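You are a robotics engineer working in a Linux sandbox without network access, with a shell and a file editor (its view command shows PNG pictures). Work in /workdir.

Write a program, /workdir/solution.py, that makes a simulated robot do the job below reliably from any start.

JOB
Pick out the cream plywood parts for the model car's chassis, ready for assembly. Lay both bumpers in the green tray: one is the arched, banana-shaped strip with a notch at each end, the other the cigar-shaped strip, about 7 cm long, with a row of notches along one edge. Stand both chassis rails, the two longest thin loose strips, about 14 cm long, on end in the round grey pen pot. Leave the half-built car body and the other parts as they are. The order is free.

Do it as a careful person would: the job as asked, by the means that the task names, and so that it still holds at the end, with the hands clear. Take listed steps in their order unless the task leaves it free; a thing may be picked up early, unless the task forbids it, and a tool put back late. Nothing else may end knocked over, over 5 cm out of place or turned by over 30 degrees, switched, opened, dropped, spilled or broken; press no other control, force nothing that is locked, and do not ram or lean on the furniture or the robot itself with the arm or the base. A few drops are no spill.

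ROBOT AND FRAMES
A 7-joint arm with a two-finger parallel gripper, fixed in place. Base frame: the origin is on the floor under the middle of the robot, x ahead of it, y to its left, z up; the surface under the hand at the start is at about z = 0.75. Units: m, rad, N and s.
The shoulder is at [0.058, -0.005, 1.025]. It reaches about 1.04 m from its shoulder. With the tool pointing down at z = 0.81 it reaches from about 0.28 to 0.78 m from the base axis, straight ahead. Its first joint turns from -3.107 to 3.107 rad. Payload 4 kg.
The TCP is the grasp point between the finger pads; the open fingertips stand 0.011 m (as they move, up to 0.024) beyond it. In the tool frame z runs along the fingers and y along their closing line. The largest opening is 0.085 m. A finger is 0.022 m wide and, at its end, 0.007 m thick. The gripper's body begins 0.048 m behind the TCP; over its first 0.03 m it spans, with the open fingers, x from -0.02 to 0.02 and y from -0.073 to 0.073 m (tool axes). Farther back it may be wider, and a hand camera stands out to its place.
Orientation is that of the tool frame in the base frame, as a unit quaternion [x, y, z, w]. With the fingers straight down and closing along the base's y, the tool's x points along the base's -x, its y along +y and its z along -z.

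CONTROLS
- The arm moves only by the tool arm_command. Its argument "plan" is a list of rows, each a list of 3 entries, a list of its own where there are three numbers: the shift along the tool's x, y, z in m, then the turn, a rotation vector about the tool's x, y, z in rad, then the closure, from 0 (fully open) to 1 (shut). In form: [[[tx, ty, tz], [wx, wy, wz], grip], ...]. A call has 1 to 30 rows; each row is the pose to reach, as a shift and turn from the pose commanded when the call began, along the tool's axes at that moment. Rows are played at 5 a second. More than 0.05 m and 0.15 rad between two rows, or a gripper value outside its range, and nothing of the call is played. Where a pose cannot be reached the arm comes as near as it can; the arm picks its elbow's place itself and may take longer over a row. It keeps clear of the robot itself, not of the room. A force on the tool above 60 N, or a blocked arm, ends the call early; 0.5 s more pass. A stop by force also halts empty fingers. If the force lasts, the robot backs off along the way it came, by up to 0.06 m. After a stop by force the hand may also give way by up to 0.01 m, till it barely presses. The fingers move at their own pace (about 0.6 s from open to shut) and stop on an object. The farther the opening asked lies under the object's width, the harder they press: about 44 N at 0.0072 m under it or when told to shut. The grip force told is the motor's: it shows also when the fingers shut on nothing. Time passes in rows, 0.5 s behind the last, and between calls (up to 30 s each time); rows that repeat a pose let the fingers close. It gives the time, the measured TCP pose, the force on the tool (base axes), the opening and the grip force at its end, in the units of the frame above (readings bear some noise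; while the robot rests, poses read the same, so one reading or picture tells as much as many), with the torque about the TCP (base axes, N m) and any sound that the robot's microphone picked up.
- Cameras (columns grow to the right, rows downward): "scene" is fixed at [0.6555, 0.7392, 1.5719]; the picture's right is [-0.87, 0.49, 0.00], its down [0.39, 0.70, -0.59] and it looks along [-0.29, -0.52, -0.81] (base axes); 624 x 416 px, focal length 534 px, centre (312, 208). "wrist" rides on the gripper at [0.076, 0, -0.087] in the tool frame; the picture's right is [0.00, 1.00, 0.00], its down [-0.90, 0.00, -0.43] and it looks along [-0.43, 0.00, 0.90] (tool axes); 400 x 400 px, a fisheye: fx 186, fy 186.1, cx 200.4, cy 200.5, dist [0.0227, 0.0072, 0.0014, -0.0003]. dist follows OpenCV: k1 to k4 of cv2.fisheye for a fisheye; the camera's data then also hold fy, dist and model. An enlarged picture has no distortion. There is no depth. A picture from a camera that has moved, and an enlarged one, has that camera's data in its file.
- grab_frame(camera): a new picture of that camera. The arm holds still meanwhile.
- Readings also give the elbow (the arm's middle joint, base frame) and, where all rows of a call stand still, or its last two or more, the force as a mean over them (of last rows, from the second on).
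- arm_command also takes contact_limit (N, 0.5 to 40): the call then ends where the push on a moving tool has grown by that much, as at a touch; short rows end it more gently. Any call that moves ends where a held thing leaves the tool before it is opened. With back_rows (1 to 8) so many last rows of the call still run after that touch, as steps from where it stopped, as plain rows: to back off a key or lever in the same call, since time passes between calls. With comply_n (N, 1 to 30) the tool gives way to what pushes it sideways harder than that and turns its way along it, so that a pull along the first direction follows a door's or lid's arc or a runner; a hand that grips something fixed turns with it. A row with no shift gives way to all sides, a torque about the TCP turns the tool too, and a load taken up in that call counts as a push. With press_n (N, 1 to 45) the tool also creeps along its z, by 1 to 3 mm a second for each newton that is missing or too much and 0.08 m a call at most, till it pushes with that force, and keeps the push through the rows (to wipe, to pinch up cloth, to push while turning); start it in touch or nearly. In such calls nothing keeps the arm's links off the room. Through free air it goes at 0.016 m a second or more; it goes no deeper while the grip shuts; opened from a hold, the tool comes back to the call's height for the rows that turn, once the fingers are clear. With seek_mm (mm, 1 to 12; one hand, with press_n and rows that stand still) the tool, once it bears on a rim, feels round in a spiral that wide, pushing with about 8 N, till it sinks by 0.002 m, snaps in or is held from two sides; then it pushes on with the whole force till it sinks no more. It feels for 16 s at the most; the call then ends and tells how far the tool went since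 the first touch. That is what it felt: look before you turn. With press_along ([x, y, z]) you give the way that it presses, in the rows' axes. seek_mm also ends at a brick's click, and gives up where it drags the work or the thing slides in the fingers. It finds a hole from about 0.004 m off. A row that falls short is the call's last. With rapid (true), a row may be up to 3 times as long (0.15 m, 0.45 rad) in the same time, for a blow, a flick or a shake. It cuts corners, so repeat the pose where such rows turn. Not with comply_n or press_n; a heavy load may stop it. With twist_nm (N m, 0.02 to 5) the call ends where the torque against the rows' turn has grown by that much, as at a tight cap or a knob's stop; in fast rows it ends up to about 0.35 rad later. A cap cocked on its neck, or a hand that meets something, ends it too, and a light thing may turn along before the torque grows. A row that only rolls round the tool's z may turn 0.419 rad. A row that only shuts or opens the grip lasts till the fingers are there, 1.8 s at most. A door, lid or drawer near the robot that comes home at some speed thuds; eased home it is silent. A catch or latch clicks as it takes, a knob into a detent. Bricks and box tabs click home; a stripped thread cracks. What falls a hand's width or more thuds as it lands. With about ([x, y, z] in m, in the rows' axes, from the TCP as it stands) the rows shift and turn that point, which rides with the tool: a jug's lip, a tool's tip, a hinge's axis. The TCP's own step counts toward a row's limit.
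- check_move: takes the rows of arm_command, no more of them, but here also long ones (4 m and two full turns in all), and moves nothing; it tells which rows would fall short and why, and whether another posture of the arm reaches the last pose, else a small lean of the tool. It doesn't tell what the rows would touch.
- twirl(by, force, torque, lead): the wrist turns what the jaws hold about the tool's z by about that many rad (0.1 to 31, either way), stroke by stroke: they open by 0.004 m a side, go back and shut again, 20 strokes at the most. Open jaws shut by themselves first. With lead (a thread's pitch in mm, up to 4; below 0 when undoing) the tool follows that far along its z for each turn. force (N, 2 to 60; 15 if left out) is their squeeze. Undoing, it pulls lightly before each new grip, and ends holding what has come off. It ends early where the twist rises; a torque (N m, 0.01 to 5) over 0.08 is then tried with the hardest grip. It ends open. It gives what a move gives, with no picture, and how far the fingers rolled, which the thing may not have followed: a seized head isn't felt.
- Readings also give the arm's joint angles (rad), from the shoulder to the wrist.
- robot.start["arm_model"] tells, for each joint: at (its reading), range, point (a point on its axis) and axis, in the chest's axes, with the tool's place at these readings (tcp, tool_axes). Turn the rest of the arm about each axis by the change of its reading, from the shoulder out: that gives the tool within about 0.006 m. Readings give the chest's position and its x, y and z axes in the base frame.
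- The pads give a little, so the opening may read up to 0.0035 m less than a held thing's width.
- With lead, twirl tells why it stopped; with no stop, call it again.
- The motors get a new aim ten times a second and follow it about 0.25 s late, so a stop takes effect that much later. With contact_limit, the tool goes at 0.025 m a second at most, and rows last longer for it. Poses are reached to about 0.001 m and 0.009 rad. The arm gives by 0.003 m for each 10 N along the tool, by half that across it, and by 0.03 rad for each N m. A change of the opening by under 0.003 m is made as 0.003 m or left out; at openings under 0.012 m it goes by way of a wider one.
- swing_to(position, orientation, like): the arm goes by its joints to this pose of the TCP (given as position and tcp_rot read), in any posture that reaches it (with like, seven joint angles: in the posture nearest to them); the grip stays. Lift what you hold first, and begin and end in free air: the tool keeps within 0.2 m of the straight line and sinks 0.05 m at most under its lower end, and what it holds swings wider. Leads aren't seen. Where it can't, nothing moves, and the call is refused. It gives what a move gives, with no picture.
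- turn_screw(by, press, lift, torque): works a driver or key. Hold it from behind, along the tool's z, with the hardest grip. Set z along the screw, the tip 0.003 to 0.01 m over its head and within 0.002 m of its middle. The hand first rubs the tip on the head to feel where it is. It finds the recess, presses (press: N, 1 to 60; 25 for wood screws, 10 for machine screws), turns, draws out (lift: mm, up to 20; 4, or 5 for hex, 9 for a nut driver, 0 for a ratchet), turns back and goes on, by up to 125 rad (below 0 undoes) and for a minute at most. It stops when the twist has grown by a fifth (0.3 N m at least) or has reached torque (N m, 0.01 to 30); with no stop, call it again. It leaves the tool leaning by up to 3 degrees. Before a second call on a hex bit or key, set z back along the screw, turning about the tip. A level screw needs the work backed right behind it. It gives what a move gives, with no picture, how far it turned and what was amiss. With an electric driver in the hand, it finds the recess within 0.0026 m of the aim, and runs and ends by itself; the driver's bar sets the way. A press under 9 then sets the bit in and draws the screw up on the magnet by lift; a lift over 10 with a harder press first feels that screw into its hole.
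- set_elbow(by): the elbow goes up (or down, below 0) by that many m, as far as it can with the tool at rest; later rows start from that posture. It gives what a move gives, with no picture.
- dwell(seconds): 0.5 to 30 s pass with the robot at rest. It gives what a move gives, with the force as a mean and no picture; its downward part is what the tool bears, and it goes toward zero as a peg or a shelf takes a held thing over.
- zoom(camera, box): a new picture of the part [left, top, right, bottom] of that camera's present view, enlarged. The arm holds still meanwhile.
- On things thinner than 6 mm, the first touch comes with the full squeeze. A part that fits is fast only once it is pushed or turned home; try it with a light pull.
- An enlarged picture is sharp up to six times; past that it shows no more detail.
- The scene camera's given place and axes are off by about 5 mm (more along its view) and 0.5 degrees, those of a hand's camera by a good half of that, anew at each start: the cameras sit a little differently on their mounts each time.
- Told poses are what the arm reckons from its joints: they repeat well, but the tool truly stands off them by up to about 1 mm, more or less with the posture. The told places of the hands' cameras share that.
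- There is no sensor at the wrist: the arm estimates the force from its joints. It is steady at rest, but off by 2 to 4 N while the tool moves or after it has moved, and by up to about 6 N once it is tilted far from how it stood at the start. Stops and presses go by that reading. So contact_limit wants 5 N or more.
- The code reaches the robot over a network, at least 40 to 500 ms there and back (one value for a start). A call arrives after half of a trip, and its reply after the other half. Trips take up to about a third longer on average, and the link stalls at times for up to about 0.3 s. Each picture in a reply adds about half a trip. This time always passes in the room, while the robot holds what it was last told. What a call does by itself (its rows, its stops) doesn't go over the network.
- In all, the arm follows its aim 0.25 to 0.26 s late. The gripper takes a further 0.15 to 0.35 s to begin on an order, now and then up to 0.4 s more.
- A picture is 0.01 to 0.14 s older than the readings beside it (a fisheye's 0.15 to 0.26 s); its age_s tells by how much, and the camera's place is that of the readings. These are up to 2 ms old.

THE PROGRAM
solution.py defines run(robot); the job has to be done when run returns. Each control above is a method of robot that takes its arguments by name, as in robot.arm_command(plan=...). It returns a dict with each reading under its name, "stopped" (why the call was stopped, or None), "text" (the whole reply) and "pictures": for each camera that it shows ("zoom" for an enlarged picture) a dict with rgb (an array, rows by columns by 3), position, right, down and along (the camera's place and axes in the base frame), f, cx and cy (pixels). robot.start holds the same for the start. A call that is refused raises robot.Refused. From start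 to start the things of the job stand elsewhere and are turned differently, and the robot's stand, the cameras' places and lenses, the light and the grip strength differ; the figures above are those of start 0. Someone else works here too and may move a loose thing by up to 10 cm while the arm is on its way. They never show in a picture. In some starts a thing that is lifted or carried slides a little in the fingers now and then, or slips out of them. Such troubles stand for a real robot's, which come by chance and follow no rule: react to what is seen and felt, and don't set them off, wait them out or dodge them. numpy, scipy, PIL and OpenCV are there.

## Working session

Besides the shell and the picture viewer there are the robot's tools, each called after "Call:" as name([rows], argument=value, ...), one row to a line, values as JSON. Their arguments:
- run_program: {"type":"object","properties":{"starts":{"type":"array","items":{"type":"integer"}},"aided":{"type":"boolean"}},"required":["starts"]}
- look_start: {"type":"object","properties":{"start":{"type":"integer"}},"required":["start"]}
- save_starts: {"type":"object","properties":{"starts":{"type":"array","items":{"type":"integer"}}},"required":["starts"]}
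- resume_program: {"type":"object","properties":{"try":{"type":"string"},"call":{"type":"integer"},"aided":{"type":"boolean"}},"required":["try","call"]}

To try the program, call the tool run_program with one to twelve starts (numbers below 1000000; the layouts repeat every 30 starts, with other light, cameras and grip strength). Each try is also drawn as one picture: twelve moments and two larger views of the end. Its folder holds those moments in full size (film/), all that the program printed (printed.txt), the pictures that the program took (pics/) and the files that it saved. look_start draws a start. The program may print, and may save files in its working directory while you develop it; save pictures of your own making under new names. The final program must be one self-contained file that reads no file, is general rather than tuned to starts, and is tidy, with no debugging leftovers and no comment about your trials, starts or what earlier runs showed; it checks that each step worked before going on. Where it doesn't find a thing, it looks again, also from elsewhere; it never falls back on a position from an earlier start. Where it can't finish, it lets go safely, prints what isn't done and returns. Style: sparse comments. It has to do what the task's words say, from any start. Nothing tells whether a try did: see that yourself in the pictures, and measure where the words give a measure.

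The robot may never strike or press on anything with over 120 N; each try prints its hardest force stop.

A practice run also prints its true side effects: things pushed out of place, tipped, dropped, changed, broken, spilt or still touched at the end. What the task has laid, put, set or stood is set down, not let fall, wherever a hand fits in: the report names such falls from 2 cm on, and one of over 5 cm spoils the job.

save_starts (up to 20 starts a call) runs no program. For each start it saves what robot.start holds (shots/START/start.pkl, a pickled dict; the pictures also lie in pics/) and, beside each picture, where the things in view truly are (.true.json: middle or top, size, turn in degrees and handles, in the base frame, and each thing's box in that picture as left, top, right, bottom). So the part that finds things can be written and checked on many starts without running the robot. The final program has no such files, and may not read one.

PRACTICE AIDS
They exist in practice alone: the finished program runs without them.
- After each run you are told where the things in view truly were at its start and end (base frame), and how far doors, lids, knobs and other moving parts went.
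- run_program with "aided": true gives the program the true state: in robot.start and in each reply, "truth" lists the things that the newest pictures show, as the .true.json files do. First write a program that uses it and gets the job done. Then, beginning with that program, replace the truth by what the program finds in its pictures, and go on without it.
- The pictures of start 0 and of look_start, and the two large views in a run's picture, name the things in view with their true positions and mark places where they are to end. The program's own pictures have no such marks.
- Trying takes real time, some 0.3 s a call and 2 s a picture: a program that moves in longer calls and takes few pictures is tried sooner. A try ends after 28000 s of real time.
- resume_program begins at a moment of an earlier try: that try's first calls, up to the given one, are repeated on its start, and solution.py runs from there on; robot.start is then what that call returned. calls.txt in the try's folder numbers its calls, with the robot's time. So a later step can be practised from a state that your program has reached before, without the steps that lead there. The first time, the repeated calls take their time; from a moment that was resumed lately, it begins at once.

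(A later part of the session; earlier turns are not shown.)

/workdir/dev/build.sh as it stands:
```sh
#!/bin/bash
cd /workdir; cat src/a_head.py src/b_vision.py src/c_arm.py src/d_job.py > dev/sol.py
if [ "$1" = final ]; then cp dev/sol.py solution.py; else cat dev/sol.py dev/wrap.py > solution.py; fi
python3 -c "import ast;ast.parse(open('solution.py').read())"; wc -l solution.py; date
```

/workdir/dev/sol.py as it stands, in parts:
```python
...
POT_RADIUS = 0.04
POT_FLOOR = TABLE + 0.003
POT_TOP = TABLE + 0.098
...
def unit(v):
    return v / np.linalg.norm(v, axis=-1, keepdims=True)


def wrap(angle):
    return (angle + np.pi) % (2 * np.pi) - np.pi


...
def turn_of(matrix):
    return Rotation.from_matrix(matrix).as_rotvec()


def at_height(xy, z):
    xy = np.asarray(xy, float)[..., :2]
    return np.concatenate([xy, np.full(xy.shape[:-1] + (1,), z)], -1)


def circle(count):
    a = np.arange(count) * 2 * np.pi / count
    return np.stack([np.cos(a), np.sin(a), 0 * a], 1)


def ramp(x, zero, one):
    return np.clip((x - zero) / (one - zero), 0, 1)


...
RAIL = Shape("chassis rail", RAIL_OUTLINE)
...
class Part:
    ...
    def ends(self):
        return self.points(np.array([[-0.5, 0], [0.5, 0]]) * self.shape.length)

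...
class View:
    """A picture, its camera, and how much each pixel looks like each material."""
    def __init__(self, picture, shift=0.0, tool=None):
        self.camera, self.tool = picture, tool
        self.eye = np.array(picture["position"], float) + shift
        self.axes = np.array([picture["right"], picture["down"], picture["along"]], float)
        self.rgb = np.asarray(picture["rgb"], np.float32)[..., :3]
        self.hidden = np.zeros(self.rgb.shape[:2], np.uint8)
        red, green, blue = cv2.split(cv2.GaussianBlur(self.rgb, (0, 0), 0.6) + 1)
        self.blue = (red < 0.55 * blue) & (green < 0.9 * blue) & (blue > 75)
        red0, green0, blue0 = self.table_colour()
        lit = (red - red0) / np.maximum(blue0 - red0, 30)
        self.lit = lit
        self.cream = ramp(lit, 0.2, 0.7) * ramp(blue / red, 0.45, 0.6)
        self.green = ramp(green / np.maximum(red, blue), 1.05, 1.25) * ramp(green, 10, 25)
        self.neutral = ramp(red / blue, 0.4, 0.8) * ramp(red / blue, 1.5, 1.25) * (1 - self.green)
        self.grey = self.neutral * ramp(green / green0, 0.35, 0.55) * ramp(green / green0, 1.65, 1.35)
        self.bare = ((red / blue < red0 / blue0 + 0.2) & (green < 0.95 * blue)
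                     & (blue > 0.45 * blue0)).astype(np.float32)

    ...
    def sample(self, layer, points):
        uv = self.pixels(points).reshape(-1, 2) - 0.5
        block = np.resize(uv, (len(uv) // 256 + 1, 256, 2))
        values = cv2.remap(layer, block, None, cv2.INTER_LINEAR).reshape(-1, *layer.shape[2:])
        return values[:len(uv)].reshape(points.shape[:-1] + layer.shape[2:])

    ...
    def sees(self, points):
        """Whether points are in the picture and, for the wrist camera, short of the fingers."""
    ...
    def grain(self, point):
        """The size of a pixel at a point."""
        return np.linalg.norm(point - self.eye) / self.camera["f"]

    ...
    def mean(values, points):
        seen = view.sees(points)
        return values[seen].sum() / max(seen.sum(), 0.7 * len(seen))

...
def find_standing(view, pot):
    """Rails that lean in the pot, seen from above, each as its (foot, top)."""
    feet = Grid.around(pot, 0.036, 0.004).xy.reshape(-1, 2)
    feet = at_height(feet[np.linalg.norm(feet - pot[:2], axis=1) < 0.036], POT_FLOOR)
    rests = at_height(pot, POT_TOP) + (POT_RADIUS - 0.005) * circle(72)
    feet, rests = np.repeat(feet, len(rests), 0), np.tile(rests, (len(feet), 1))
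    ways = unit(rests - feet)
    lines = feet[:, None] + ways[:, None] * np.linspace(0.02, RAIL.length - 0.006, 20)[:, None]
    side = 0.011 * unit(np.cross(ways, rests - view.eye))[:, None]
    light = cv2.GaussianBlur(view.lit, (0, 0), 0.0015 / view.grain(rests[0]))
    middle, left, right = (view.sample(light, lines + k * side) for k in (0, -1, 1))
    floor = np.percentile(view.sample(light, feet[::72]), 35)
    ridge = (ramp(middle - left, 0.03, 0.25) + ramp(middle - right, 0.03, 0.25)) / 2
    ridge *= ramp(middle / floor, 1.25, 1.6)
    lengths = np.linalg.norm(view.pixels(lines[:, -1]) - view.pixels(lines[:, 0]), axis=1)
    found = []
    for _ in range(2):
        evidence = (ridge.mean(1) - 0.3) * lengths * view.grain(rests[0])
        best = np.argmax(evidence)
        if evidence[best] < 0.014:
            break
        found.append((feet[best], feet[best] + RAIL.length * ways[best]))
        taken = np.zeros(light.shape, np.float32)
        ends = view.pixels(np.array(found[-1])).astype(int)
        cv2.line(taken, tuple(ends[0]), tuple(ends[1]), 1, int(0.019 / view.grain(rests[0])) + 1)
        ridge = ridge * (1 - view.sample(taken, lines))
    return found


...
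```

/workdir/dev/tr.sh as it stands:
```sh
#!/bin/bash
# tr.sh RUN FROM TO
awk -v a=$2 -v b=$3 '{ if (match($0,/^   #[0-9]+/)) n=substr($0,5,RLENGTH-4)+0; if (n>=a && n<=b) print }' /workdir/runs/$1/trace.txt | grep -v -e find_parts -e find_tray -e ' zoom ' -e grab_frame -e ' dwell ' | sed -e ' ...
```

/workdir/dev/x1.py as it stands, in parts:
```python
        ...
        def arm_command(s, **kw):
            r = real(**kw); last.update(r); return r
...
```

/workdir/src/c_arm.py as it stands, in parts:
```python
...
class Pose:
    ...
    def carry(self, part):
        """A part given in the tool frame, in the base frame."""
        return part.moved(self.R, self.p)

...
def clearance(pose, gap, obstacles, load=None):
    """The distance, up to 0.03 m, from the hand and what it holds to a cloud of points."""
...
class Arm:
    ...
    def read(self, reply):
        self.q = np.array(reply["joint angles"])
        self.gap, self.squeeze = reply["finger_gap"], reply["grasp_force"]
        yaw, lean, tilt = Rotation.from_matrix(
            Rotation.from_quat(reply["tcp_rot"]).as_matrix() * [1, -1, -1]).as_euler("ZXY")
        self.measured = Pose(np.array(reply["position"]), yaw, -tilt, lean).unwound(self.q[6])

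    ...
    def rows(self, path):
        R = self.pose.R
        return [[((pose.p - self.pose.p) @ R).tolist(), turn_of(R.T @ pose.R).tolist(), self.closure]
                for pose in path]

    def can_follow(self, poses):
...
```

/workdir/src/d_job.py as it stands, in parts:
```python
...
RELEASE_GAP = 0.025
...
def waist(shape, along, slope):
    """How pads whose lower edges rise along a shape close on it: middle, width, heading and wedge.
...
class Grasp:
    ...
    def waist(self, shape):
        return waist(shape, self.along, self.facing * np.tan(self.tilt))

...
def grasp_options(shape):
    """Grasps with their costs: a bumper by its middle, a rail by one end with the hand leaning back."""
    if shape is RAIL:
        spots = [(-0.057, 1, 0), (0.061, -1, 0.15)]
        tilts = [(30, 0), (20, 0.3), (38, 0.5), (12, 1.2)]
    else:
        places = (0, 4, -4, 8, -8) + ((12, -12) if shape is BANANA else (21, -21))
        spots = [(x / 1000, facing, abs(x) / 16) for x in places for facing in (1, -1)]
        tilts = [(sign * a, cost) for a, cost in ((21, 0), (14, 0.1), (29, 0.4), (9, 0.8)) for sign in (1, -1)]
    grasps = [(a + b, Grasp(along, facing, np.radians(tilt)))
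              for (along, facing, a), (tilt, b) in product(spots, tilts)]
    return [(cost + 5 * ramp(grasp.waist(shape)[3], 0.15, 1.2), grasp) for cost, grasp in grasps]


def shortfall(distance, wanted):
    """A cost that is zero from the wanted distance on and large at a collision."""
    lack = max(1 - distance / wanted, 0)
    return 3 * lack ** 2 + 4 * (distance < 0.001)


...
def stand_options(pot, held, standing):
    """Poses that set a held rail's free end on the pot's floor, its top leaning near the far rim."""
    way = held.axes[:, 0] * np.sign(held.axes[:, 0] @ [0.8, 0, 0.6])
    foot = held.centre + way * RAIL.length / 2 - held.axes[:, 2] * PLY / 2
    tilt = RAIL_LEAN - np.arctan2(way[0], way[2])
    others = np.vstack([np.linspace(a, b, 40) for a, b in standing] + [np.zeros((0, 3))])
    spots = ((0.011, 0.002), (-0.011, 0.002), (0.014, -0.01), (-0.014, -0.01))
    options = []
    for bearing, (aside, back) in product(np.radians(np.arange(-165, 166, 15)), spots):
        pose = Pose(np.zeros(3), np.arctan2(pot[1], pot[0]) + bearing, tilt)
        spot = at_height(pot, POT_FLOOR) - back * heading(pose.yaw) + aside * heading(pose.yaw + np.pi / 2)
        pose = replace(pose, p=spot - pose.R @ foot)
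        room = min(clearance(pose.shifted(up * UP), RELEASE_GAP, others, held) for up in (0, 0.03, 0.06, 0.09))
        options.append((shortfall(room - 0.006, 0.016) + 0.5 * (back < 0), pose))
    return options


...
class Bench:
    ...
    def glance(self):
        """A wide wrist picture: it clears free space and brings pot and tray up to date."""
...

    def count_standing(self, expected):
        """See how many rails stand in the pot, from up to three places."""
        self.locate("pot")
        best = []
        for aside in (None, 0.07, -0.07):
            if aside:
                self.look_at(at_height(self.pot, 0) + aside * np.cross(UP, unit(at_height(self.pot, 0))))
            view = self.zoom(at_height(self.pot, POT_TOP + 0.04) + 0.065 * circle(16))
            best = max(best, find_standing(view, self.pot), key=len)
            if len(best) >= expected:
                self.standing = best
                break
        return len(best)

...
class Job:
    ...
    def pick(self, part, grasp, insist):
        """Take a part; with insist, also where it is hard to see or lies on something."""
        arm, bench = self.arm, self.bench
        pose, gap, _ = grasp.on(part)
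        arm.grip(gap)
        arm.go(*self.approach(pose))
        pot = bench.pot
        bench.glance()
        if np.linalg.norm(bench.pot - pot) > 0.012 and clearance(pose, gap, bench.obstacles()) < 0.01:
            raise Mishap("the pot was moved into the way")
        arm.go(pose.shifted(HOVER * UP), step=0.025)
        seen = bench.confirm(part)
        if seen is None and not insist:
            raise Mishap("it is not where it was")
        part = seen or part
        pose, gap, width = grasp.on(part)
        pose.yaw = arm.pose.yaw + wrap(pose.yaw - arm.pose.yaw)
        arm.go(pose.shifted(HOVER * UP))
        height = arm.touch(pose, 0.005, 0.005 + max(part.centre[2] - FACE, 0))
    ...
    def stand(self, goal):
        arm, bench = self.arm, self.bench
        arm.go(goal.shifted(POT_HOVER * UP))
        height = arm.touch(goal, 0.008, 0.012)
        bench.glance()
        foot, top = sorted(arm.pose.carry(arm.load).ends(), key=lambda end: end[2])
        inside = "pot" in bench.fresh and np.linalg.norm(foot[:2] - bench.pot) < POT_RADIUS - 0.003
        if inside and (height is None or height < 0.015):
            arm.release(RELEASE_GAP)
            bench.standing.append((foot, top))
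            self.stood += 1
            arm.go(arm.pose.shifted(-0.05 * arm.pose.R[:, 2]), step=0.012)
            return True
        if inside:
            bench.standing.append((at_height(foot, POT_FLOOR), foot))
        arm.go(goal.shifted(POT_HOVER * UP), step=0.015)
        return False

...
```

View /workdir/dev/o.png

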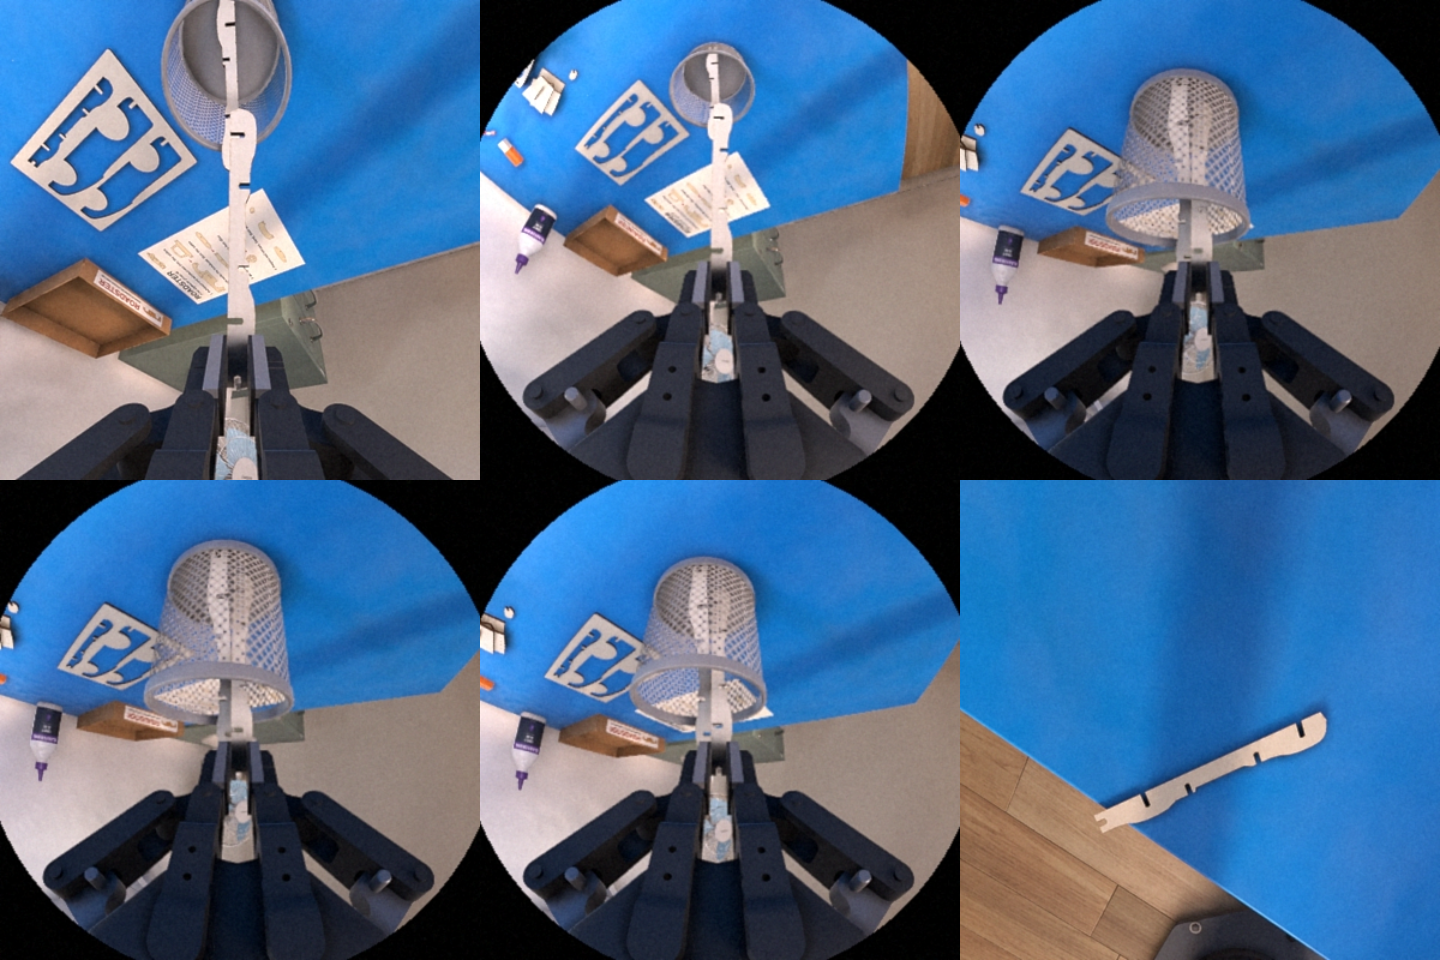

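```bash
cd /workdir && dev/tr.sh 014_start25 28 36 170 | sed -e 's/: the force on.*//' -e 's/ q=\[[^]]*\]//'; cat dev/sol.py > solution.py; cat >> solution.py <<'E'

def run(robot):
    import types
    r=robot.dwell(seconds=0.5)
    def g(gap,rows=1):
        r=robot.arm_command(plan=[[[0,0,0],[0,0,0],float(np.clip(1-gap/0.085,0,1))]]*rows)
        print('order',gap,rows,'t',r['t'],'gap',r['finger_gap'],'force',r['grasp_force'],r['stopped'])
    print(r['finger_gap'],r['grasp_force'])
    g(0.024); g(0); g(0,5); g(0.024); g(0.0125); g(0.009); g(0.005); g(0); g(0,8); g(0.024); g(0.008); g(0.024)
    robot.arm_command(plan=[[[0,0,-0.04*k],[0,0,0],0.7] for k in (1,2,3)])
    q=robot.dwell(seconds=0.5)['joint angles']; print(q)
    for sgn in (1,-1):
        robot.arm_command(plan=[[[0,0,0],[0,0,sgn*0.4*k],0.7] for k in (1,2,3,4,5)])
        print(robot.dwell(seconds=0.5)['joint angles'])
        a=[-sgn*0.7*k for k in range(1,7)]
        print('unwrapped',robot.check_move(plan=[[[0,0,0],[0,0,x],0.7] for x in a])['text'].split('truth')[0][:200])
        print('wrapped',robot.check_move(plan=[[[0,0,0],[0,0,float(wrap(x))],0.7] for x in a])['text'].split('truth')[0][:200])
        robot.arm_command(plan=[[[0,0,0],[0,0,-sgn*0.4*k],0.7] for k in (1,2,3,4,5)])
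E
```

```text
 find_pot -> [[0.7313, 0.4276], 0.4855] (0.4s)
   #29 rows=4 t=91.2 p=[0.5788, 0.4025, 0.8061] gap=0.0259 g=0.0  
 confirm -> <cigar- c=[0.5788, 0.4051, 0.753] yaw=34.0 pitch=0.0 s=0.964> (0.2s)
   #32 rows=1 t=93.7 p=[0.5771, 0.4038, 0.8063] gap=0.0259 g=0.1  
   #33 rows=6 t=95.5 p=[0.5769, 0.4037, 0.7812] gap=0.0259 g=0.1  
   #34 rows=11 t=98.1 p=[0.5769, 0.4035, 0.7771] gap=0.0163 g=3.0 STOP 10
 touch -> 0.0007 (0.0s)
   #35 rows=1 t=99.8 p=[0.5767, 0.4038, 0.7772] gap=0.0163 g=19.2  
   #36 rows=1 t=100.6 p=[0.5767, 0.4038, 0.7772] gap=0.0163 g=19.1  
```

Call:
resume_program(try="014_start25", call=34, aided=true)

```text
start 25: the program ran to its end; ended at 128 s after 25 calls; force stops 0; side effects: none; picture: runs/015_start25/film.png
truly, at the start (base frame, m): front bumper middle [0.577, 0.403, 0.751], turned 33.0 degrees; parts tray top [0.725, 0.125, 0.751], turned 46.0 degrees; rear bumper middle [0.571, 0.444, 0.751], turned -4.0 degrees; chassis rail middle [0.808, 0.024, 0.751], turned -28.0 degrees; pen pot middle [0.28, 0.567, 0.799], turned 107.0 degrees; chassis rail middle [0.073, 0.445, 0.751], turned -170.0 degrees
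truly, at the end (base frame, m): front bumper middle [0.577, 0.404, 0.751], turned 33.0 degrees; parts tray top [0.725, 0.125, 0.751], turned 46.0 degrees; rear bumper middle [0.571, 0.444, 0.751], turned -4.0 degrees; chassis rail middle [0.808, 0.024, 0.751], turned -28.0 degrees; pen pot middle [0.28, 0.567, 0.799], turned 107.0 degrees; chassis rail middle [0.073, 0.445, 0.751], turned -170.0 degrees; dashboard middle [0.583, 0.5, 0.751], turned -64.0 degrees; side panel middle [0.562, 0.549, 0.807], turned 63.0 degrees; console rib middle [0.601, 0.516, 0.751], turned -54.0 degrees; seat side middle [0.684, 0.435, 0.751], turned -23.0 degrees; hub disc middle [0.636, 0.497, 0.751], turned 15.0 degrees; spoked wheel middle [0.697, 0.369, 0.751], turned 51.0 degrees; wing mirror middle [0.668, 0.47, 0.751], turned -71.0 degrees; floor plate middle [0.704, 0.423, 0.754], turned -78.0 degrees; windscreen frame middle [0.542, 0.568, 0.789], turned 153.0 degrees; side panel middle [0.547, 0.556, 0.757], turned 63.0 degrees
0.0243 0.1
order 0.024 1 t 99.9 gap 0.0243 force 0.1 None
order 0 1 t 101.3 gap 0.0163 force 23.4 None
order 0 5 t 102.9 gap 0.0163 force 22.7 None
order 0.024 1 t 104.1 gap 0.024 force 0.1 None
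order 0.0125 1 t 105.5 gap 0.0163 force 18.2 None
order 0.009 1 t 106.3 gap 0.0163 force 18.4 None
order 0.005 1 t 107.1 gap 0.0163 force 18.4 None
order 0 1 t 107.8 gap 0.0163 force 18.4 None
order 0 8 t 110.0 gap 0.0163 force 18.2 None
order 0.024 1 t 111.9 gap 0.0243 force 0.0 None
order 0.008 1 t 113.1 gap 0.0163 force 15.0 None
order 0.024 1 t 114.3 gap 0.0237 force 0.2 None
[0.609, 0.639, -0.103, 1.567, 0.152, 0.578, -0.166]
[1.1, 0.714, 0.716, 1.59, -0.737, 0.709, -1.466]
unwrapped every row is in reach
wrapped would fall short: row 5, 6 (row 5: joint 7 at its end (1 is at the shoulder); short by 0.0 m and 0.82 rad; another posture of the arm reaches the last pose)
[0.14, 0.855, -0.965, 1.552, 1.037, 0.859, 1.201]
unwrapped every row is in reach
wrapped would fall short: row 5, 6 (row 5: joint 7 at its end (1 is at the shoulder); short by 0.0 m and 0.75 rad; another posture of the arm reaches the last pose)
```

```bash
cd /workdir && python3 - <<'E'
import pickle,cv2,numpy as np
log=pickle.load(open('runs/014_start25/log.pkl','rb'))
for n in (26,27,33,34,35):
    r=log[n][2]; print(n,log[n][0],[row[2] for row in log[n][1].get('plan',[])][:2],r['text'].split('truth')[0][:420].replace('\n',' | '))
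E
grep -h -B1 'STOP' runs/014_start{1,3,25}/trace.txt | grep -o -e '#[0-9]* ' -e 'gap=[0-9.]*' -e '^--' | tr '\n' ' ' | sed 's/--/\n/g' | awk '{split($2,a,"=");split($4,b,"="); if (a[2]-b[2]>0.001||b[2]-a[2]>0.001) print}'; dev/tr.sh 014_start3 118 125 250 | sed -e 's/: the force on.*//'; grep -e count_standing -e find_standing runs/014_start3/trace.txt | cut -c1-200; python3 dev/t5.py runs/014_start1 runs/014_start3 | cut -c1-220
```

```text
26 arm_command [0.7121983988241747] t: 87.0 | position: [0.518, 0.3479, 0.9553] | tcp_rot: [0.957, 0.29, 0.001, 0.001] | ft_force: [2.0, -0.1, -0.7] | mean force: [2.0, -0.05, -0.74] | wrist_torque: [-0.04, 0.21, 0.01] | finger_gap: 0.0259 | grasp_force: 0.0 | joint angles: [0.585, 0.707, -0.133, 1.129, 0.093, 1.309, -0.119] | elbow: [0.2899, 0.146, 1.345] | joints allow a turn about the tool's z of: [3.316, -3.665] | chest position: [0.0001, -0.0, 1.0246] | chest axes: [[1.0
27 arm_command [0.7121983988241747, 0.7121983988241747] t: 88.9 | position: [0.5781, 0.4028, 0.8869] | tcp_rot: [0.935, 0.304, 0.172, -0.057] | ft_force: [0.2, -1.3, 0.0] | wrist_torque: [0.1, 0.04, 0.11] | finger_gap: 0.0259 | grasp_force: 0.0 | joint angles: [0.599, 0.728, -0.117, 1.396, 0.148, 0.66, -0.145] | elbow: [0.2939, 0.153, 1.339] | joints allow a turn about the tool's z of: [3.665, -3.84] | chest position: [0.0001, -0.0, 1.0246] | chest axes: [[1.0, 0.0, 0.0], [0.0, 1.0, 0.0], [0.0
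33 arm_command [0.7121983988241747, 0.7121983988241747] t: 95.5 | position: [0.5769, 0.4037, 0.7812] | tcp_rot: [0.935, 0.304, 0.172, -0.057] | ft_force: [1.5, 0.4, 0.5] | wrist_torque: [-0.16, 0.24, 0.06] | finger_gap: 0.0259 | grasp_force: 0.1 | joint angles: [0.623, 0.883, -0.077, 1.477, 0.169, 0.424, -0.175] | elbow: [0.327, 0.1852, 1.292] | joints allow a turn about the tool's z of: [3.84, -4.014] | chest position: [0.0001, -0.0, 1.0246] | chest axes: [[1.0, 0.0, 0.0], [0.0, 1.0, 0.0], [0
34 arm_command [0.7121983988241747, 0.7121983988241747] t: 98.1 | position: [0.5769, 0.4035, 0.7771] | tcp_rot: [0.935, 0.304, 0.173, -0.055] | ft_force: [0.8, -1.9, 1.5] | wrist_torque: [0.03, 0.19, 0.08] | finger_gap: 0.0163 | grasp_force: 3.0 | joint angles: [0.627, 0.89, -0.072, 1.478, 0.171, 0.415, -0.178] | elbow: [0.3278, 0.187, 1.2898] | joints allow a turn about the tool's z of: [3.84, -4.014] | chest position: [0.0001, -0.0, 1.0246] | chest axes: [[1.0, 0.0, 0.0], [0.0, 1.0, 0.0], [0
35 arm_command [0.8533748694124099] t: 99.8 | position: [0.5767, 0.4038, 0.7772] | tcp_rot: [0.935, 0.304, 0.172, -0.056] | ft_force: [2.4, -0.8, 2.3] | mean force: [1.56, -1.29, 1.36] | wrist_torque: [0.09, 0.37, 0.07] | finger_gap: 0.0163 | grasp_force: 19.2 | joint angles: [0.627, 0.888, -0.073, 1.48, 0.171, 0.414, -0.176] | elbow: [0.3278, 0.187, 1.2898] | joints allow a turn about the tool's z of: [3.84, -4.014] | chest position: [0.0001, -0.0, 1.0246] | chest axes: [[1.
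 #33  gap=0.0259 #34  gap=0.0163 
   #118 check would fall short: row 6, 7 (row 6: joint 6, 7 at its end (1 is at the shoulder); short by 0.009 m and 0.646 rad; another posture of the arm reaches the last pose)
 route -> [<Pose [0.374, -0.2856, 0.806] [94.0, 30.0, 0.0]>, <Pose [0.6137, 0.0614, 1.0267] [-131.8, -28.6, 0.0]>, <Pose [0.6137, 0.0614, 1.0267] [-131.8, -28.6, 0.0]>] (0.1s)
   #119 check would fall short: row 6, 7 (row 6: joint 6, 7 at its end (1 is at the shoulder); short by 0.01 m and 0.716 rad; another posture of the arm reaches the last pose)
 route -> [<Pose [0.374, -0.2856, 0.806] [94.0, 30.0, 0.0]>, <Pose [0.6079, 0.0683, 1.0267] [-146.8, -28.6, 0.0]>, <Pose [0.6079, 0.0683, 1.0267] [-146.8, -28.6, 0.0]>] (0.1s)
   #120 check would fall short: row 7, 8 (row 7: joint 6, 7 at its end (1 is at the shoulder); short by 0.004 m and 0.297 rad; another posture of the arm reaches the last pose)
 route -> [<Pose [0.374, -0.2856, 0.806] [94.0, 30.0, 0.0]>, <Pose [0.6199, 0.0499, 1.0267] [-146.8, -28.6, 0.0]>, <Pose [0.6199, 0.0499, 1.0267] [-146.8, -28.6, 0.0]>] (0.1s)
   #121 check would fall short: row 7, 8 (row 7: joint 6, 7 at its end (1 is at the shoulder); short by 0.005 m and 0.384 rad; another posture of the arm reaches the last pose)
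 route -> [<Pose [0.374, -0.2856, 0.806] [94.0, 30.0, 0.0]>, <Pose [0.6229, 0.0371, 1.0267] [-161.8, -28.6, 0.0]>, <Pose [0.6229, 0.0371, 1.0267] [-161.8, -28.6, 0.0]>] (0.1s)
   #122 check would fall short: row 6, 7 (row 6: joint 6, 7 at its end (1 is at the shoulder); short by 0.011 m and 0.942 rad; another posture of the arm reaches the last pose)
 route -> [<Pose [0.374, -0.2856, 0.806] [94.0, 30.0, 0.0]>, <Pose [0.616, 0.058, 1.0267] [-161.8, -28.6, 0.0]>, <Pose [0.616, 0.058, 1.0267] [-161.8, -28.6, 0.0]>] (0.1s)
   #123 check would fall short: row 6, 7 (row 6: joint 6, 7 at its end (1 is at the shoulder); short by 0.01 m and 0.89 rad; another posture of the arm reaches the last pose)
>> chassis rail: there is no way into the pot
   #124 rows=2 t=223.6 p=[0.3741, -0.2857, 0.8261] gap=0.0129 g=16.7 q=[-1.1, 0.87, -0.3, 1.46, -0.08, 1.26, 2.54]  
 route -> [<Pose [0.374, -0.2856, 0.826] [94.0, 30.0, 0.0]>, <Pose [0.3749, -0.2855, 0.8067] [94.0, 29.9, 0.0]>, <Pose [0.3749, -0.2855, 0.8067] [94.0, 29.9, 0.0]>] (0.0s)
   #125 rows=3 t=224.9 p=[0.3753, -0.2853, 0.8064] gap=0.0129 g=16.5 q=[-1.1, 0.9, -0.3, 1.47, -0.08, 1.23, 2.54]  
 find_standing -> [[[0.5736, -0.0068, 0.753], [0.5808, 0.0717, 0.8651]]] (0.2s)
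 count_standing -> 1 (0.9s)
 find_standing -> [[[0.5811, -0.0062, 0.753], [0.5824, 0.0718, 0.8656]]] (0.2s)
 find_standing -> [[[0.5806, 0.059, 0.753], [0.5748, -0.0198, 0.8649]]] (0.2s)
 find_standing -> [[[0.5769, 0.0167, 0.753], [0.5835, 0.0718, 0.8782]]] (0.2s)
 count_standing -> 1 (2.8s)
 find_standing -> [[[0.5772, -0.0061, 0.753], [0.5832, 0.0718, 0.8655]]] (0.1s)
 count_standing -> 1 (1.0s)
 find_standing -> [[[0.5809, -0.0064, 0.753], [0.5822, 0.0716, 0.8656]]] (0.1s)
 count_standing -> 1 (1.0s)
 find_standing -> [[[0.5774, -0.0063, 0.753], [0.5834, 0.0716, 0.8655]]] (0.2s)
 count_standing -> 1 (1.1s)
 find_standing -> [[[0.5772, -0.0066, 0.753], [0.5832, 0.0713, 0.8655]]] (0.1s)
 count_standing -> 1 (1.2s)
runs/014_start1 122 1 1 [([0.509, 0.466, 0.81], 54)] [array([0.507, 0.47 , 0.81 ])]
runs/014_start1 158 2 2 [([0.509, 0.466, 0.81], 54), ([0.494, 0.483, 0.819], 70)] [array([0.493, 0.479, 0.814]), array([0.51 , 0.469, 0.81 ])]
runs/014_start3 168 1 1 [([0.575, 0.031, 0.81], 56)] [array([0.58 , 0.032, 0.809])]
runs/014_start3 207 2 1 [([0.576, 0.031, 0.81], 55), ([0.568, 0.018, 0.81], 54)] [array([0.583, 0.034, 0.81 ])]
runs/014_start3 211 2 1 [([0.576, 0.031, 0.81], 55), ([0.568, 0.018, 0.81], 54)] [array([0.58 , 0.018, 0.809])]
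runs/014_start3 215 2 1 [([0.576, 0.031, 0.81], 55), ([0.568, 0.018, 0.81], 54)] [array([0.582, 0.04 , 0.814])]
runs/014_start3 227 2 1 [([0.576, 0.031, 0.81], 55), ([0.568, 0.018, 0.81], 54)] [array([0.583, 0.034, 0.811])]
runs/014_start3 290 2 1 [([0.576, 0.031, 0.81], 55), ([0.568, 0.018, 0.81], 54)] [array([0.583, 0.032, 0.809])]
runs/014_start3 302 2 1 [([0.576, 0.031, 0.81], 55), ([0.568, 0.018, 0.81], 54)] [array([0.583, 0.032, 0.809])]
runs/014_start3 361 2 1 [([0.576, 0.031, 0.81], 55), ([0.568, 0.018, 0.81], 54)] [array([0.583, 0.032, 0.81 ])]
```

View /workdir/dev/o.png

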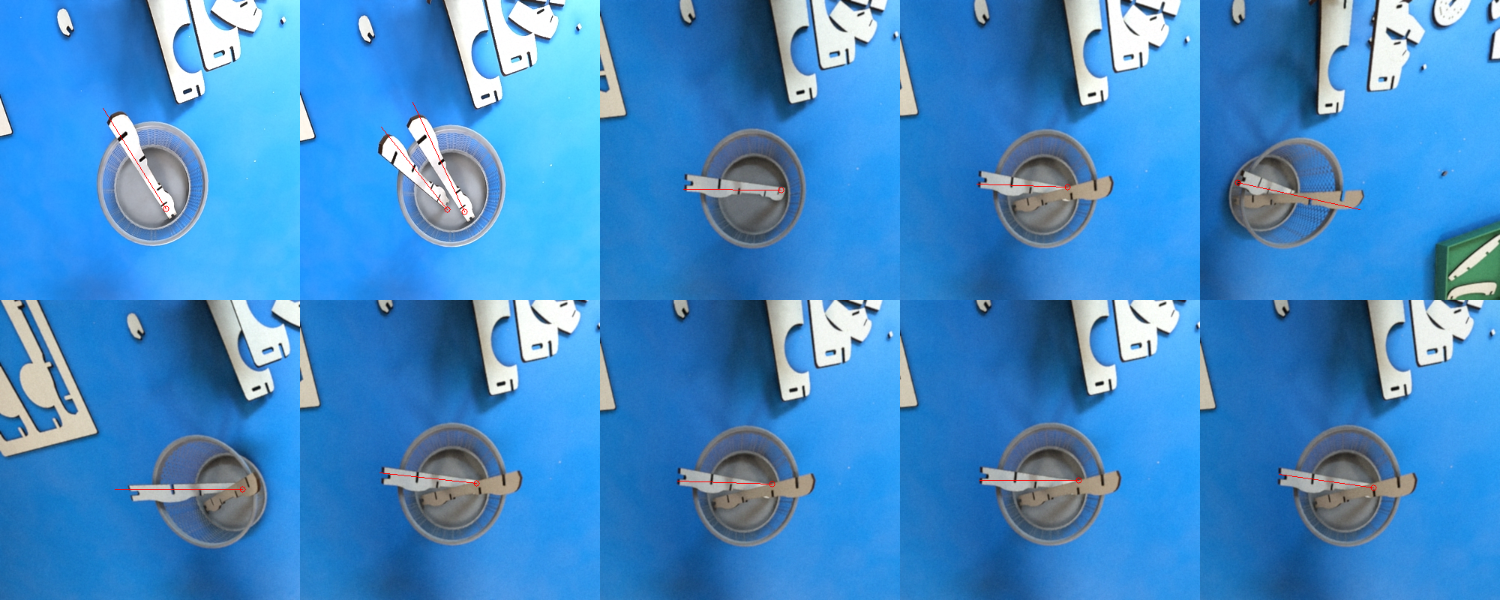

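```bash
cd /workdir && cat > dev/t7.py <<'E'
import sys,pickle; sys.path.insert(0,'/workdir/dev')
from sol import *
np.set_printoptions(precision=1,suppress=True,linewidth=160)
log=pickle.load(open(sys.argv[1]+'/log.pkl','rb')); last=None; out=[]
for n,(name,kw,r) in enumerate(log):
    if not isinstance(r,dict) or 'position' not in r or name=='dwell': continue
    if r['grasp_force']<8 or r['finger_gap']<0.005:
        if out: print(' '.join(out)); print(); out=[]
        continue
    R=Rotation.from_quat(r['tcp_rot']).as_matrix(); p=np.array(r['position'])
    c=[t for t in r.get('truth',[]) if 'rail' in t['name'] or 'bumper' in t['name']]
    if not c: continue
    t=min(c,key=lambda t:np.linalg.norm(np.array(t['centre'])-p)+(0.1 if abs(t['centre'][2]-0.81)<0.002 and t['tilt']>50 and t['tilt']<58 else 0))
    l=(np.array(t['centre'])-p)@R*1000
    if not out: out.append(t['name'][:7]+' g=%.0f'%r['grasp_force'])
    if len(sys.argv)>2 and n%int(sys.argv[2]): continue
    out.append(f"#{n}({l[0]:.0f},{l[1]:.0f},{l[2]:.0f})")
E
python3 dev/t7.py runs/014_start25 | cut -c1-1300 | grep -v '^$' | awk 'length>150'; python3 dev/t7.py runs/014_start3| grep -v '^$'
```

```text
chassis g=18 #297(42,2,54) #298(42,2,54) #299(42,3,54) #303(43,3,54) #307(42,2,54) #308(43,2,54) #309(43,2,52) #311(43,3,52) #313(43,3,52) #317(43,2,53) #318(44,2,52) #319(44,2,52) #321(44,2,51) #323(44,3,52) #327(44,2,52) #328(43,2,52) #329(44,2,51) #331(45,2,53) #333(44,2,53) #337(44,1,53) #338(43,2,53) #339(44,3,51) #341(45,3,51) #343(45,3,52) #347(45,2,51) #348(45,2,51) #349(45,3,51) #351(44,2,51) #353(45,3,51) #357(45,3,50) #358(45,3,51) #359(45,3,51) #361(45,3,51) #362(45,2,50) #363(45,3,50) #364(45,2,50) #365(46,2,48)
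chassis g=18 #558(42,2,54) #559(41,2,54) #560(42,2,54) #564(39,2,58) #569(40,2,58) #573(40,2,57) #574(40,2,58) #575(40,2,57) #577(40,2,57) #579(40,2,57) #583(40,3,57) #584(40,2,57) #585(40,2,57) #587(40,2,58) #589(41,2,58) #593(40,2,59) #594(41,2,58) #595(41,2,58) #597(40,2,58) #599(40,2,59) #603(41,1,58) #604(40,2,59) #605(41,2,58) #607(42,2,61) #609(42,3,61) #613(42,2,61) #614(42,2,61) #615(42,2,60) #617(42,2,61) #618(42,2,61)
chassis g=19 #657(41,2,54) #658(41,3,54) #659(41,2,53) #663(42,2,53) #667(42,2,53) #668(42,3,54) #669(42,2,53) #671(42,3,53) #673(42,2,53) #677(43,2,54) #678(42,2,54) #679(42,2,54) #681(42,2,54) #683(43,2,54) #687(42,2,54) #688(42,2,53) #689(43,2,53) #691(43,2,53) #693(43,1,54) #697(43,1,53) #698(43,2,53) #699(43,1,52) #701(44,2,52) #703(43,2,52) #707(44,2,53) #708(44,2,53) #709(44,2,52) #711(45,1,54) #713(45,2,55) #717(45,1,55) #718(45,2,55) #719(46,2,55)
front b g=19 #33(-7,0,24) #34(-7,0,24) #35(-7,-0,24) #39(-7,-1,23) #43(-7,1,24) #44(-8,0,23) #45(-7,1,24)
rear bu g=17 #68(0,-3,25) #69(0,-4,25) #70(-0,-3,25) #74(-0,-4,25) #78(-0,-4,25) #79(-0,-3,25) #80(-0,-4,25)
chassis g=17 #107(39,0,51) #108(39,0,51) #109(39,1,51) #124(38,1,51) #125(38,1,51) #126(38,1,51) #127(38,1,51)
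chassis g=20 #148(42,1,53) #149(42,1,53) #150(42,1,53) #154(41,2,53) #158(42,1,53) #159(42,2,53) #160(42,2,52)
chassis g=18 #187(39,1,52) #188(39,1,52) #189(39,1,52) #193(39,1,52) #197(38,1,52) #198(39,1,52) #199(39,1,51)
```

```bash
cd /workdir && python3 - <<'E'
def sub(path, old, new, count=1):
    s=open(path).read(); assert s.count(old)>=1, (path, old); open(path,'w').write(s.replace(old,new,count))
sub('src/c_arm.py','''        R = self.pose.R
        return [[((pose.p - self.pose.p) @ R).tolist(), turn_of(R.T @ pose.R).tolist(), self.closure]
                for pose in path]
''','''        R, rows, last = self.pose.R, [], np.zeros(3)
        for pose in path:
            spin = turn_of(R.T @ pose.R)
            if np.linalg.norm(spin - last) > np.pi:
                spin -= 2 * np.pi * unit(spin)
            rows.append([((pose.p - self.pose.p) @ R).tolist(), spin.tolist(), self.closure])
            last = spin
        return rows
''')
sub('src/b_vision.py','''    light = cv2.GaussianBlur(view.lit, (0, 0), 0.0015 / view.grain(rests[0]))
    middle, left, right = (view.sample(light, lines + k * side) for k in (0, -1, 1))
    floor = np.percentile(view.sample(light, feet[::72]), 35)
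    ridge = (ramp(middle - left, 0.03, 0.25) + ramp(middle - right, 0.03, 0.25)) / 2
    ridge *= ramp(middle / floor, 1.25, 1.6)
''','''    # Plywood is brighter than the pot's floor or, in shade, warmer.
    red, _, blue = cv2.split(cv2.GaussianBlur(view.rgb, (0, 0), 0.0012 / view.grain(rests[0])) + 1)
    bright, warm = (layer / np.percentile(view.sample(layer, feet[::72]), 35) for layer in (red, red / blue))
    light = np.maximum(ramp(bright, 1.2, 1.45) * ramp(warm, 0.8, 0.9), ramp(warm, 1.12, 1.25) * ramp(bright, 0.5, 0.8))
    middle, left, right = (view.sample(light, lines + k * side) for k in (0, -1, 1))
    ridge = middle * (1 - (left + right) / 3)
''')
sub('src/b_vision.py','''        self.lit = lit
''','')
sub('src/d_job.py','''        spots = [(-0.057, 1, 0), (0.061, -1, 0.15)]''','''        spots = [(-0.049, 1, 0), (0.0445, -1, 0.3), (-0.057, 1, 1.2), (0.06, -1, 2)]''')
sub('src/d_job.py','''        options.append((shortfall(room - 0.006, 0.016) + 0.5 * (back < 0), pose))
''','''        cost = shortfall(room - 0.006, 0.016) + shortfall(clearance(pose, RELEASE_GAP, rim), 0.008)
        options.append((cost + 0.5 * (back < 0), pose))
''')
sub('src/d_job.py','''    spots = ((0.011, 0.002),''','''    rim = at_height(pot, POT_TOP) + (POT_RADIUS - 0.001) * circle(72)
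    spots = ((0.011, 0.002),''')
sub('src/d_job.py','''        bench.glance()
        foot, top = sorted(arm.pose.carry(arm.load).ends(), key=lambda end: end[2])
        inside = "pot" in bench.fresh and np.linalg.norm(foot[:2] - bench.pot) < POT_RADIUS - 0.003
''','''        foot, top = sorted(arm.pose.carry(arm.load).ends(), key=lambda end: end[2])
        inside = bench.in_pot(foot)
''')
sub('src/d_job.py','''    def count_standing(self, expected):''','''    def in_pot(self, foot):
        """See whether the pot is still round a held rail's foot: its floor hides the blue table."""
        view = self.glance()
        floor = np.vstack([at_height(self.pot, POT_FLOOR) + r * circle(24) for r in (0.014, 0.021, 0.028)])
        blue = (view.sample(view.neutral, floor) < 0.5) & view.sees(floor)
        return blue.mean() < 0.2 and np.linalg.norm(foot[:2] - self.pot) < POT_RADIUS - 0.003

    def count_standing(self, expected):''')
E
dev/build.sh; sed -i "s/        best = np.argmax(evidence)/        best = np.argmax(evidence); print('    ev %.3f'%evidence[best],end='')/" dev/sol.py; python3 dev/t5.py runs/005* runs/011* runs/014_start1 runs/014_start3 runs/014_start25 | cut -c1-60; dev/build.sh; cd dev; python3 - <<'E'
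from sol import *
for c,g in grasp_options(RAIL): print('%.2f'%c,g.along,round(np.degrees(g.tilt)),'w%.1f wedge %.2f'%(g.waist(RAIL)[1]*1000,g.waist(RAIL)[3]),end=' | ')
import pickle
print()
for run,ns in (('014_start25',(122,310,320,360,616,690)),('011_start0',(193,226))):
    log=pickle.load(open('../runs/'+run+'/log.pkl','rb'))
    for n in ns:
        r=log[n][2]; Rm=Rotation.from_quat(log[n-1][2]['tcp_rot']).as_matrix()
        v=View(r['pictures']['wrist'],Rm@[0,0,0.002],Rm); pot=np.array([t['centre'] for t in r['truth'] if t['name']=='pen pot'][0])
        res=[]
        for d in ([0,0],[0.006,0],[0,-0.006],[0.035,0],[-0.035,0],[0,0.035],[0,-0.035]):
            floor = np.vstack([at_height(pot[:2]+d, POT_FLOOR) + r * circle(24) for r in (0.014, 0.021, 0.028)])
            res.append(round(float(((v.sample(v.neutral, floor) < 0.5) & v.sees(floor)).mean()),2))
        print(run,n,res)
E
```

```text
1469 solution.py
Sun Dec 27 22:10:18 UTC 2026
    ev -0.005runs/005_start0 16 0 0 [] []
    ev 0.050    ev -0.005runs/005_start0 244 1 1 [([0.426, 0
    ev 0.045    ev 0.029runs/005_start0 422 2 2 [([0.404, 0.
    ev 0.054    ev 0.003runs/011_start0 201 1 1 [([0.498, 0.
    ev 0.042    ev 0.041runs/011_start0 233 2 2 [([0.499, 0.
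    ev 0.049    ev 0.006runs/014_start1 122 1 1 [([0.509, 0.
    ev 0.046    ev 0.041runs/014_start1 158 2 2 [([0.509, 0.
    ev 0.048    ev 0.004runs/014_start3 168 1 1 [([0.575, 0.
    ev 0.046    ev 0.024runs/014_start3 207 2 2 [([0.576, 0.
    ev 0.057    ev 0.012runs/014_start3 211 2 1 [([0.576, 0.
    ev 0.053    ev 0.005runs/014_start3 215 2 1 [([0.576, 0.
    ev 0.043    ev 0.028runs/014_start3 227 2 2 [([0.576, 0.
    ev 0.045    ev 0.025runs/014_start3 290 2 2 [([0.576, 0.
    ev 0.043    ev 0.028runs/014_start3 302 2 2 [([0.576, 0.
    ev 0.045    ev 0.025runs/014_start3 361 2 2 [([0.576, 0.
    ev 0.054    ev 0.007runs/014_start25 130 1 1 [([0.279, 0
    ev 0.055    ev 0.003runs/014_start25 371 1 1 [([0.279, 0
    ev 0.053    ev 0.007runs/014_start25 385 1 1 [([0.279, 0
    ev 0.056    ev 0.001runs/014_start25 624 1 1 [([0.279, 0
    ev 0.052    ev 0.001runs/014_start25 638 1 1 [([0.279, 0
    ev 0.054    ev 0.003runs/014_start25 725 1 1 [([0.279, 0
    ev 0.054    ev -0.001runs/014_start25 727 1 1 [([0.279, 
    ev 0.052    ev 0.003runs/014_start25 788 1 1 [([0.279, 0
1469 solution.py
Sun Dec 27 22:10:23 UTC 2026
0.00 -0.049 30 w13.0 wedge 0.00 | 0.30 -0.049 20 w13.0 wedge 0.00 | 0.50 -0.049 38 w13.0 wedge 0.00 | 1.20 -0.049 12 w13.0 wedge 0.00 | 0.30 0.0445 30 w12.9 wedge 0.02 | 0.60 0.0445 20 w13.0 wedge 0.00 | 0.80 0.0445 38 w12.8 wedge 0.05 | 1.50 0.0445 12 w13.0 wedge 0.00 | 1.20 -0.057 30 w13.0 wedge 0.00 | 1.50 -0.057 20 w13.0 wedge 0.00 | 1.70 -0.057 38 w13.0 wedge 0.00 | 2.40 -0.057 12 w13.0 wedge 0.00 | 2.53 0.06 30 w10.1 wedge 0.26 | 4.27 0.06 20 w10.1 wedge 0.56 | 2.50 0.06 38 w10.1 wedge 0.12 | 8.20 0.06 12 w10.7 wedge 1.37 | 
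014_start25 122 [0.0, 0.0, 0.0, 0.44, 0.17, 0.0, 0.46]
014_start25 310 [0.0, 0.0, 0.0, 0.42, 0.32, 0.0, 0.46]
014_start25 320 [0.0, 0.0, 0.0, 0.42, 0.32, 0.0, 0.46]
014_start25 360 [0.0, 0.0, 0.0, 0.42, 0.32, 0.0, 0.46]
014_start25 616 [0.0, 0.0, 0.0, 0.42, 0.32, 0.0, 0.46]
014_start25 690 [0.0, 0.0, 0.0, 0.46, 0.07, 0.03, 0.46]
011_start0 193 [0.0, 0.0, 0.0, 0.43, 0.36, 0.14, 0.07]
011_start0 226 [0.0, 0.0, 0.0, 0.35, 0.43, 0.01, 0.32]
```

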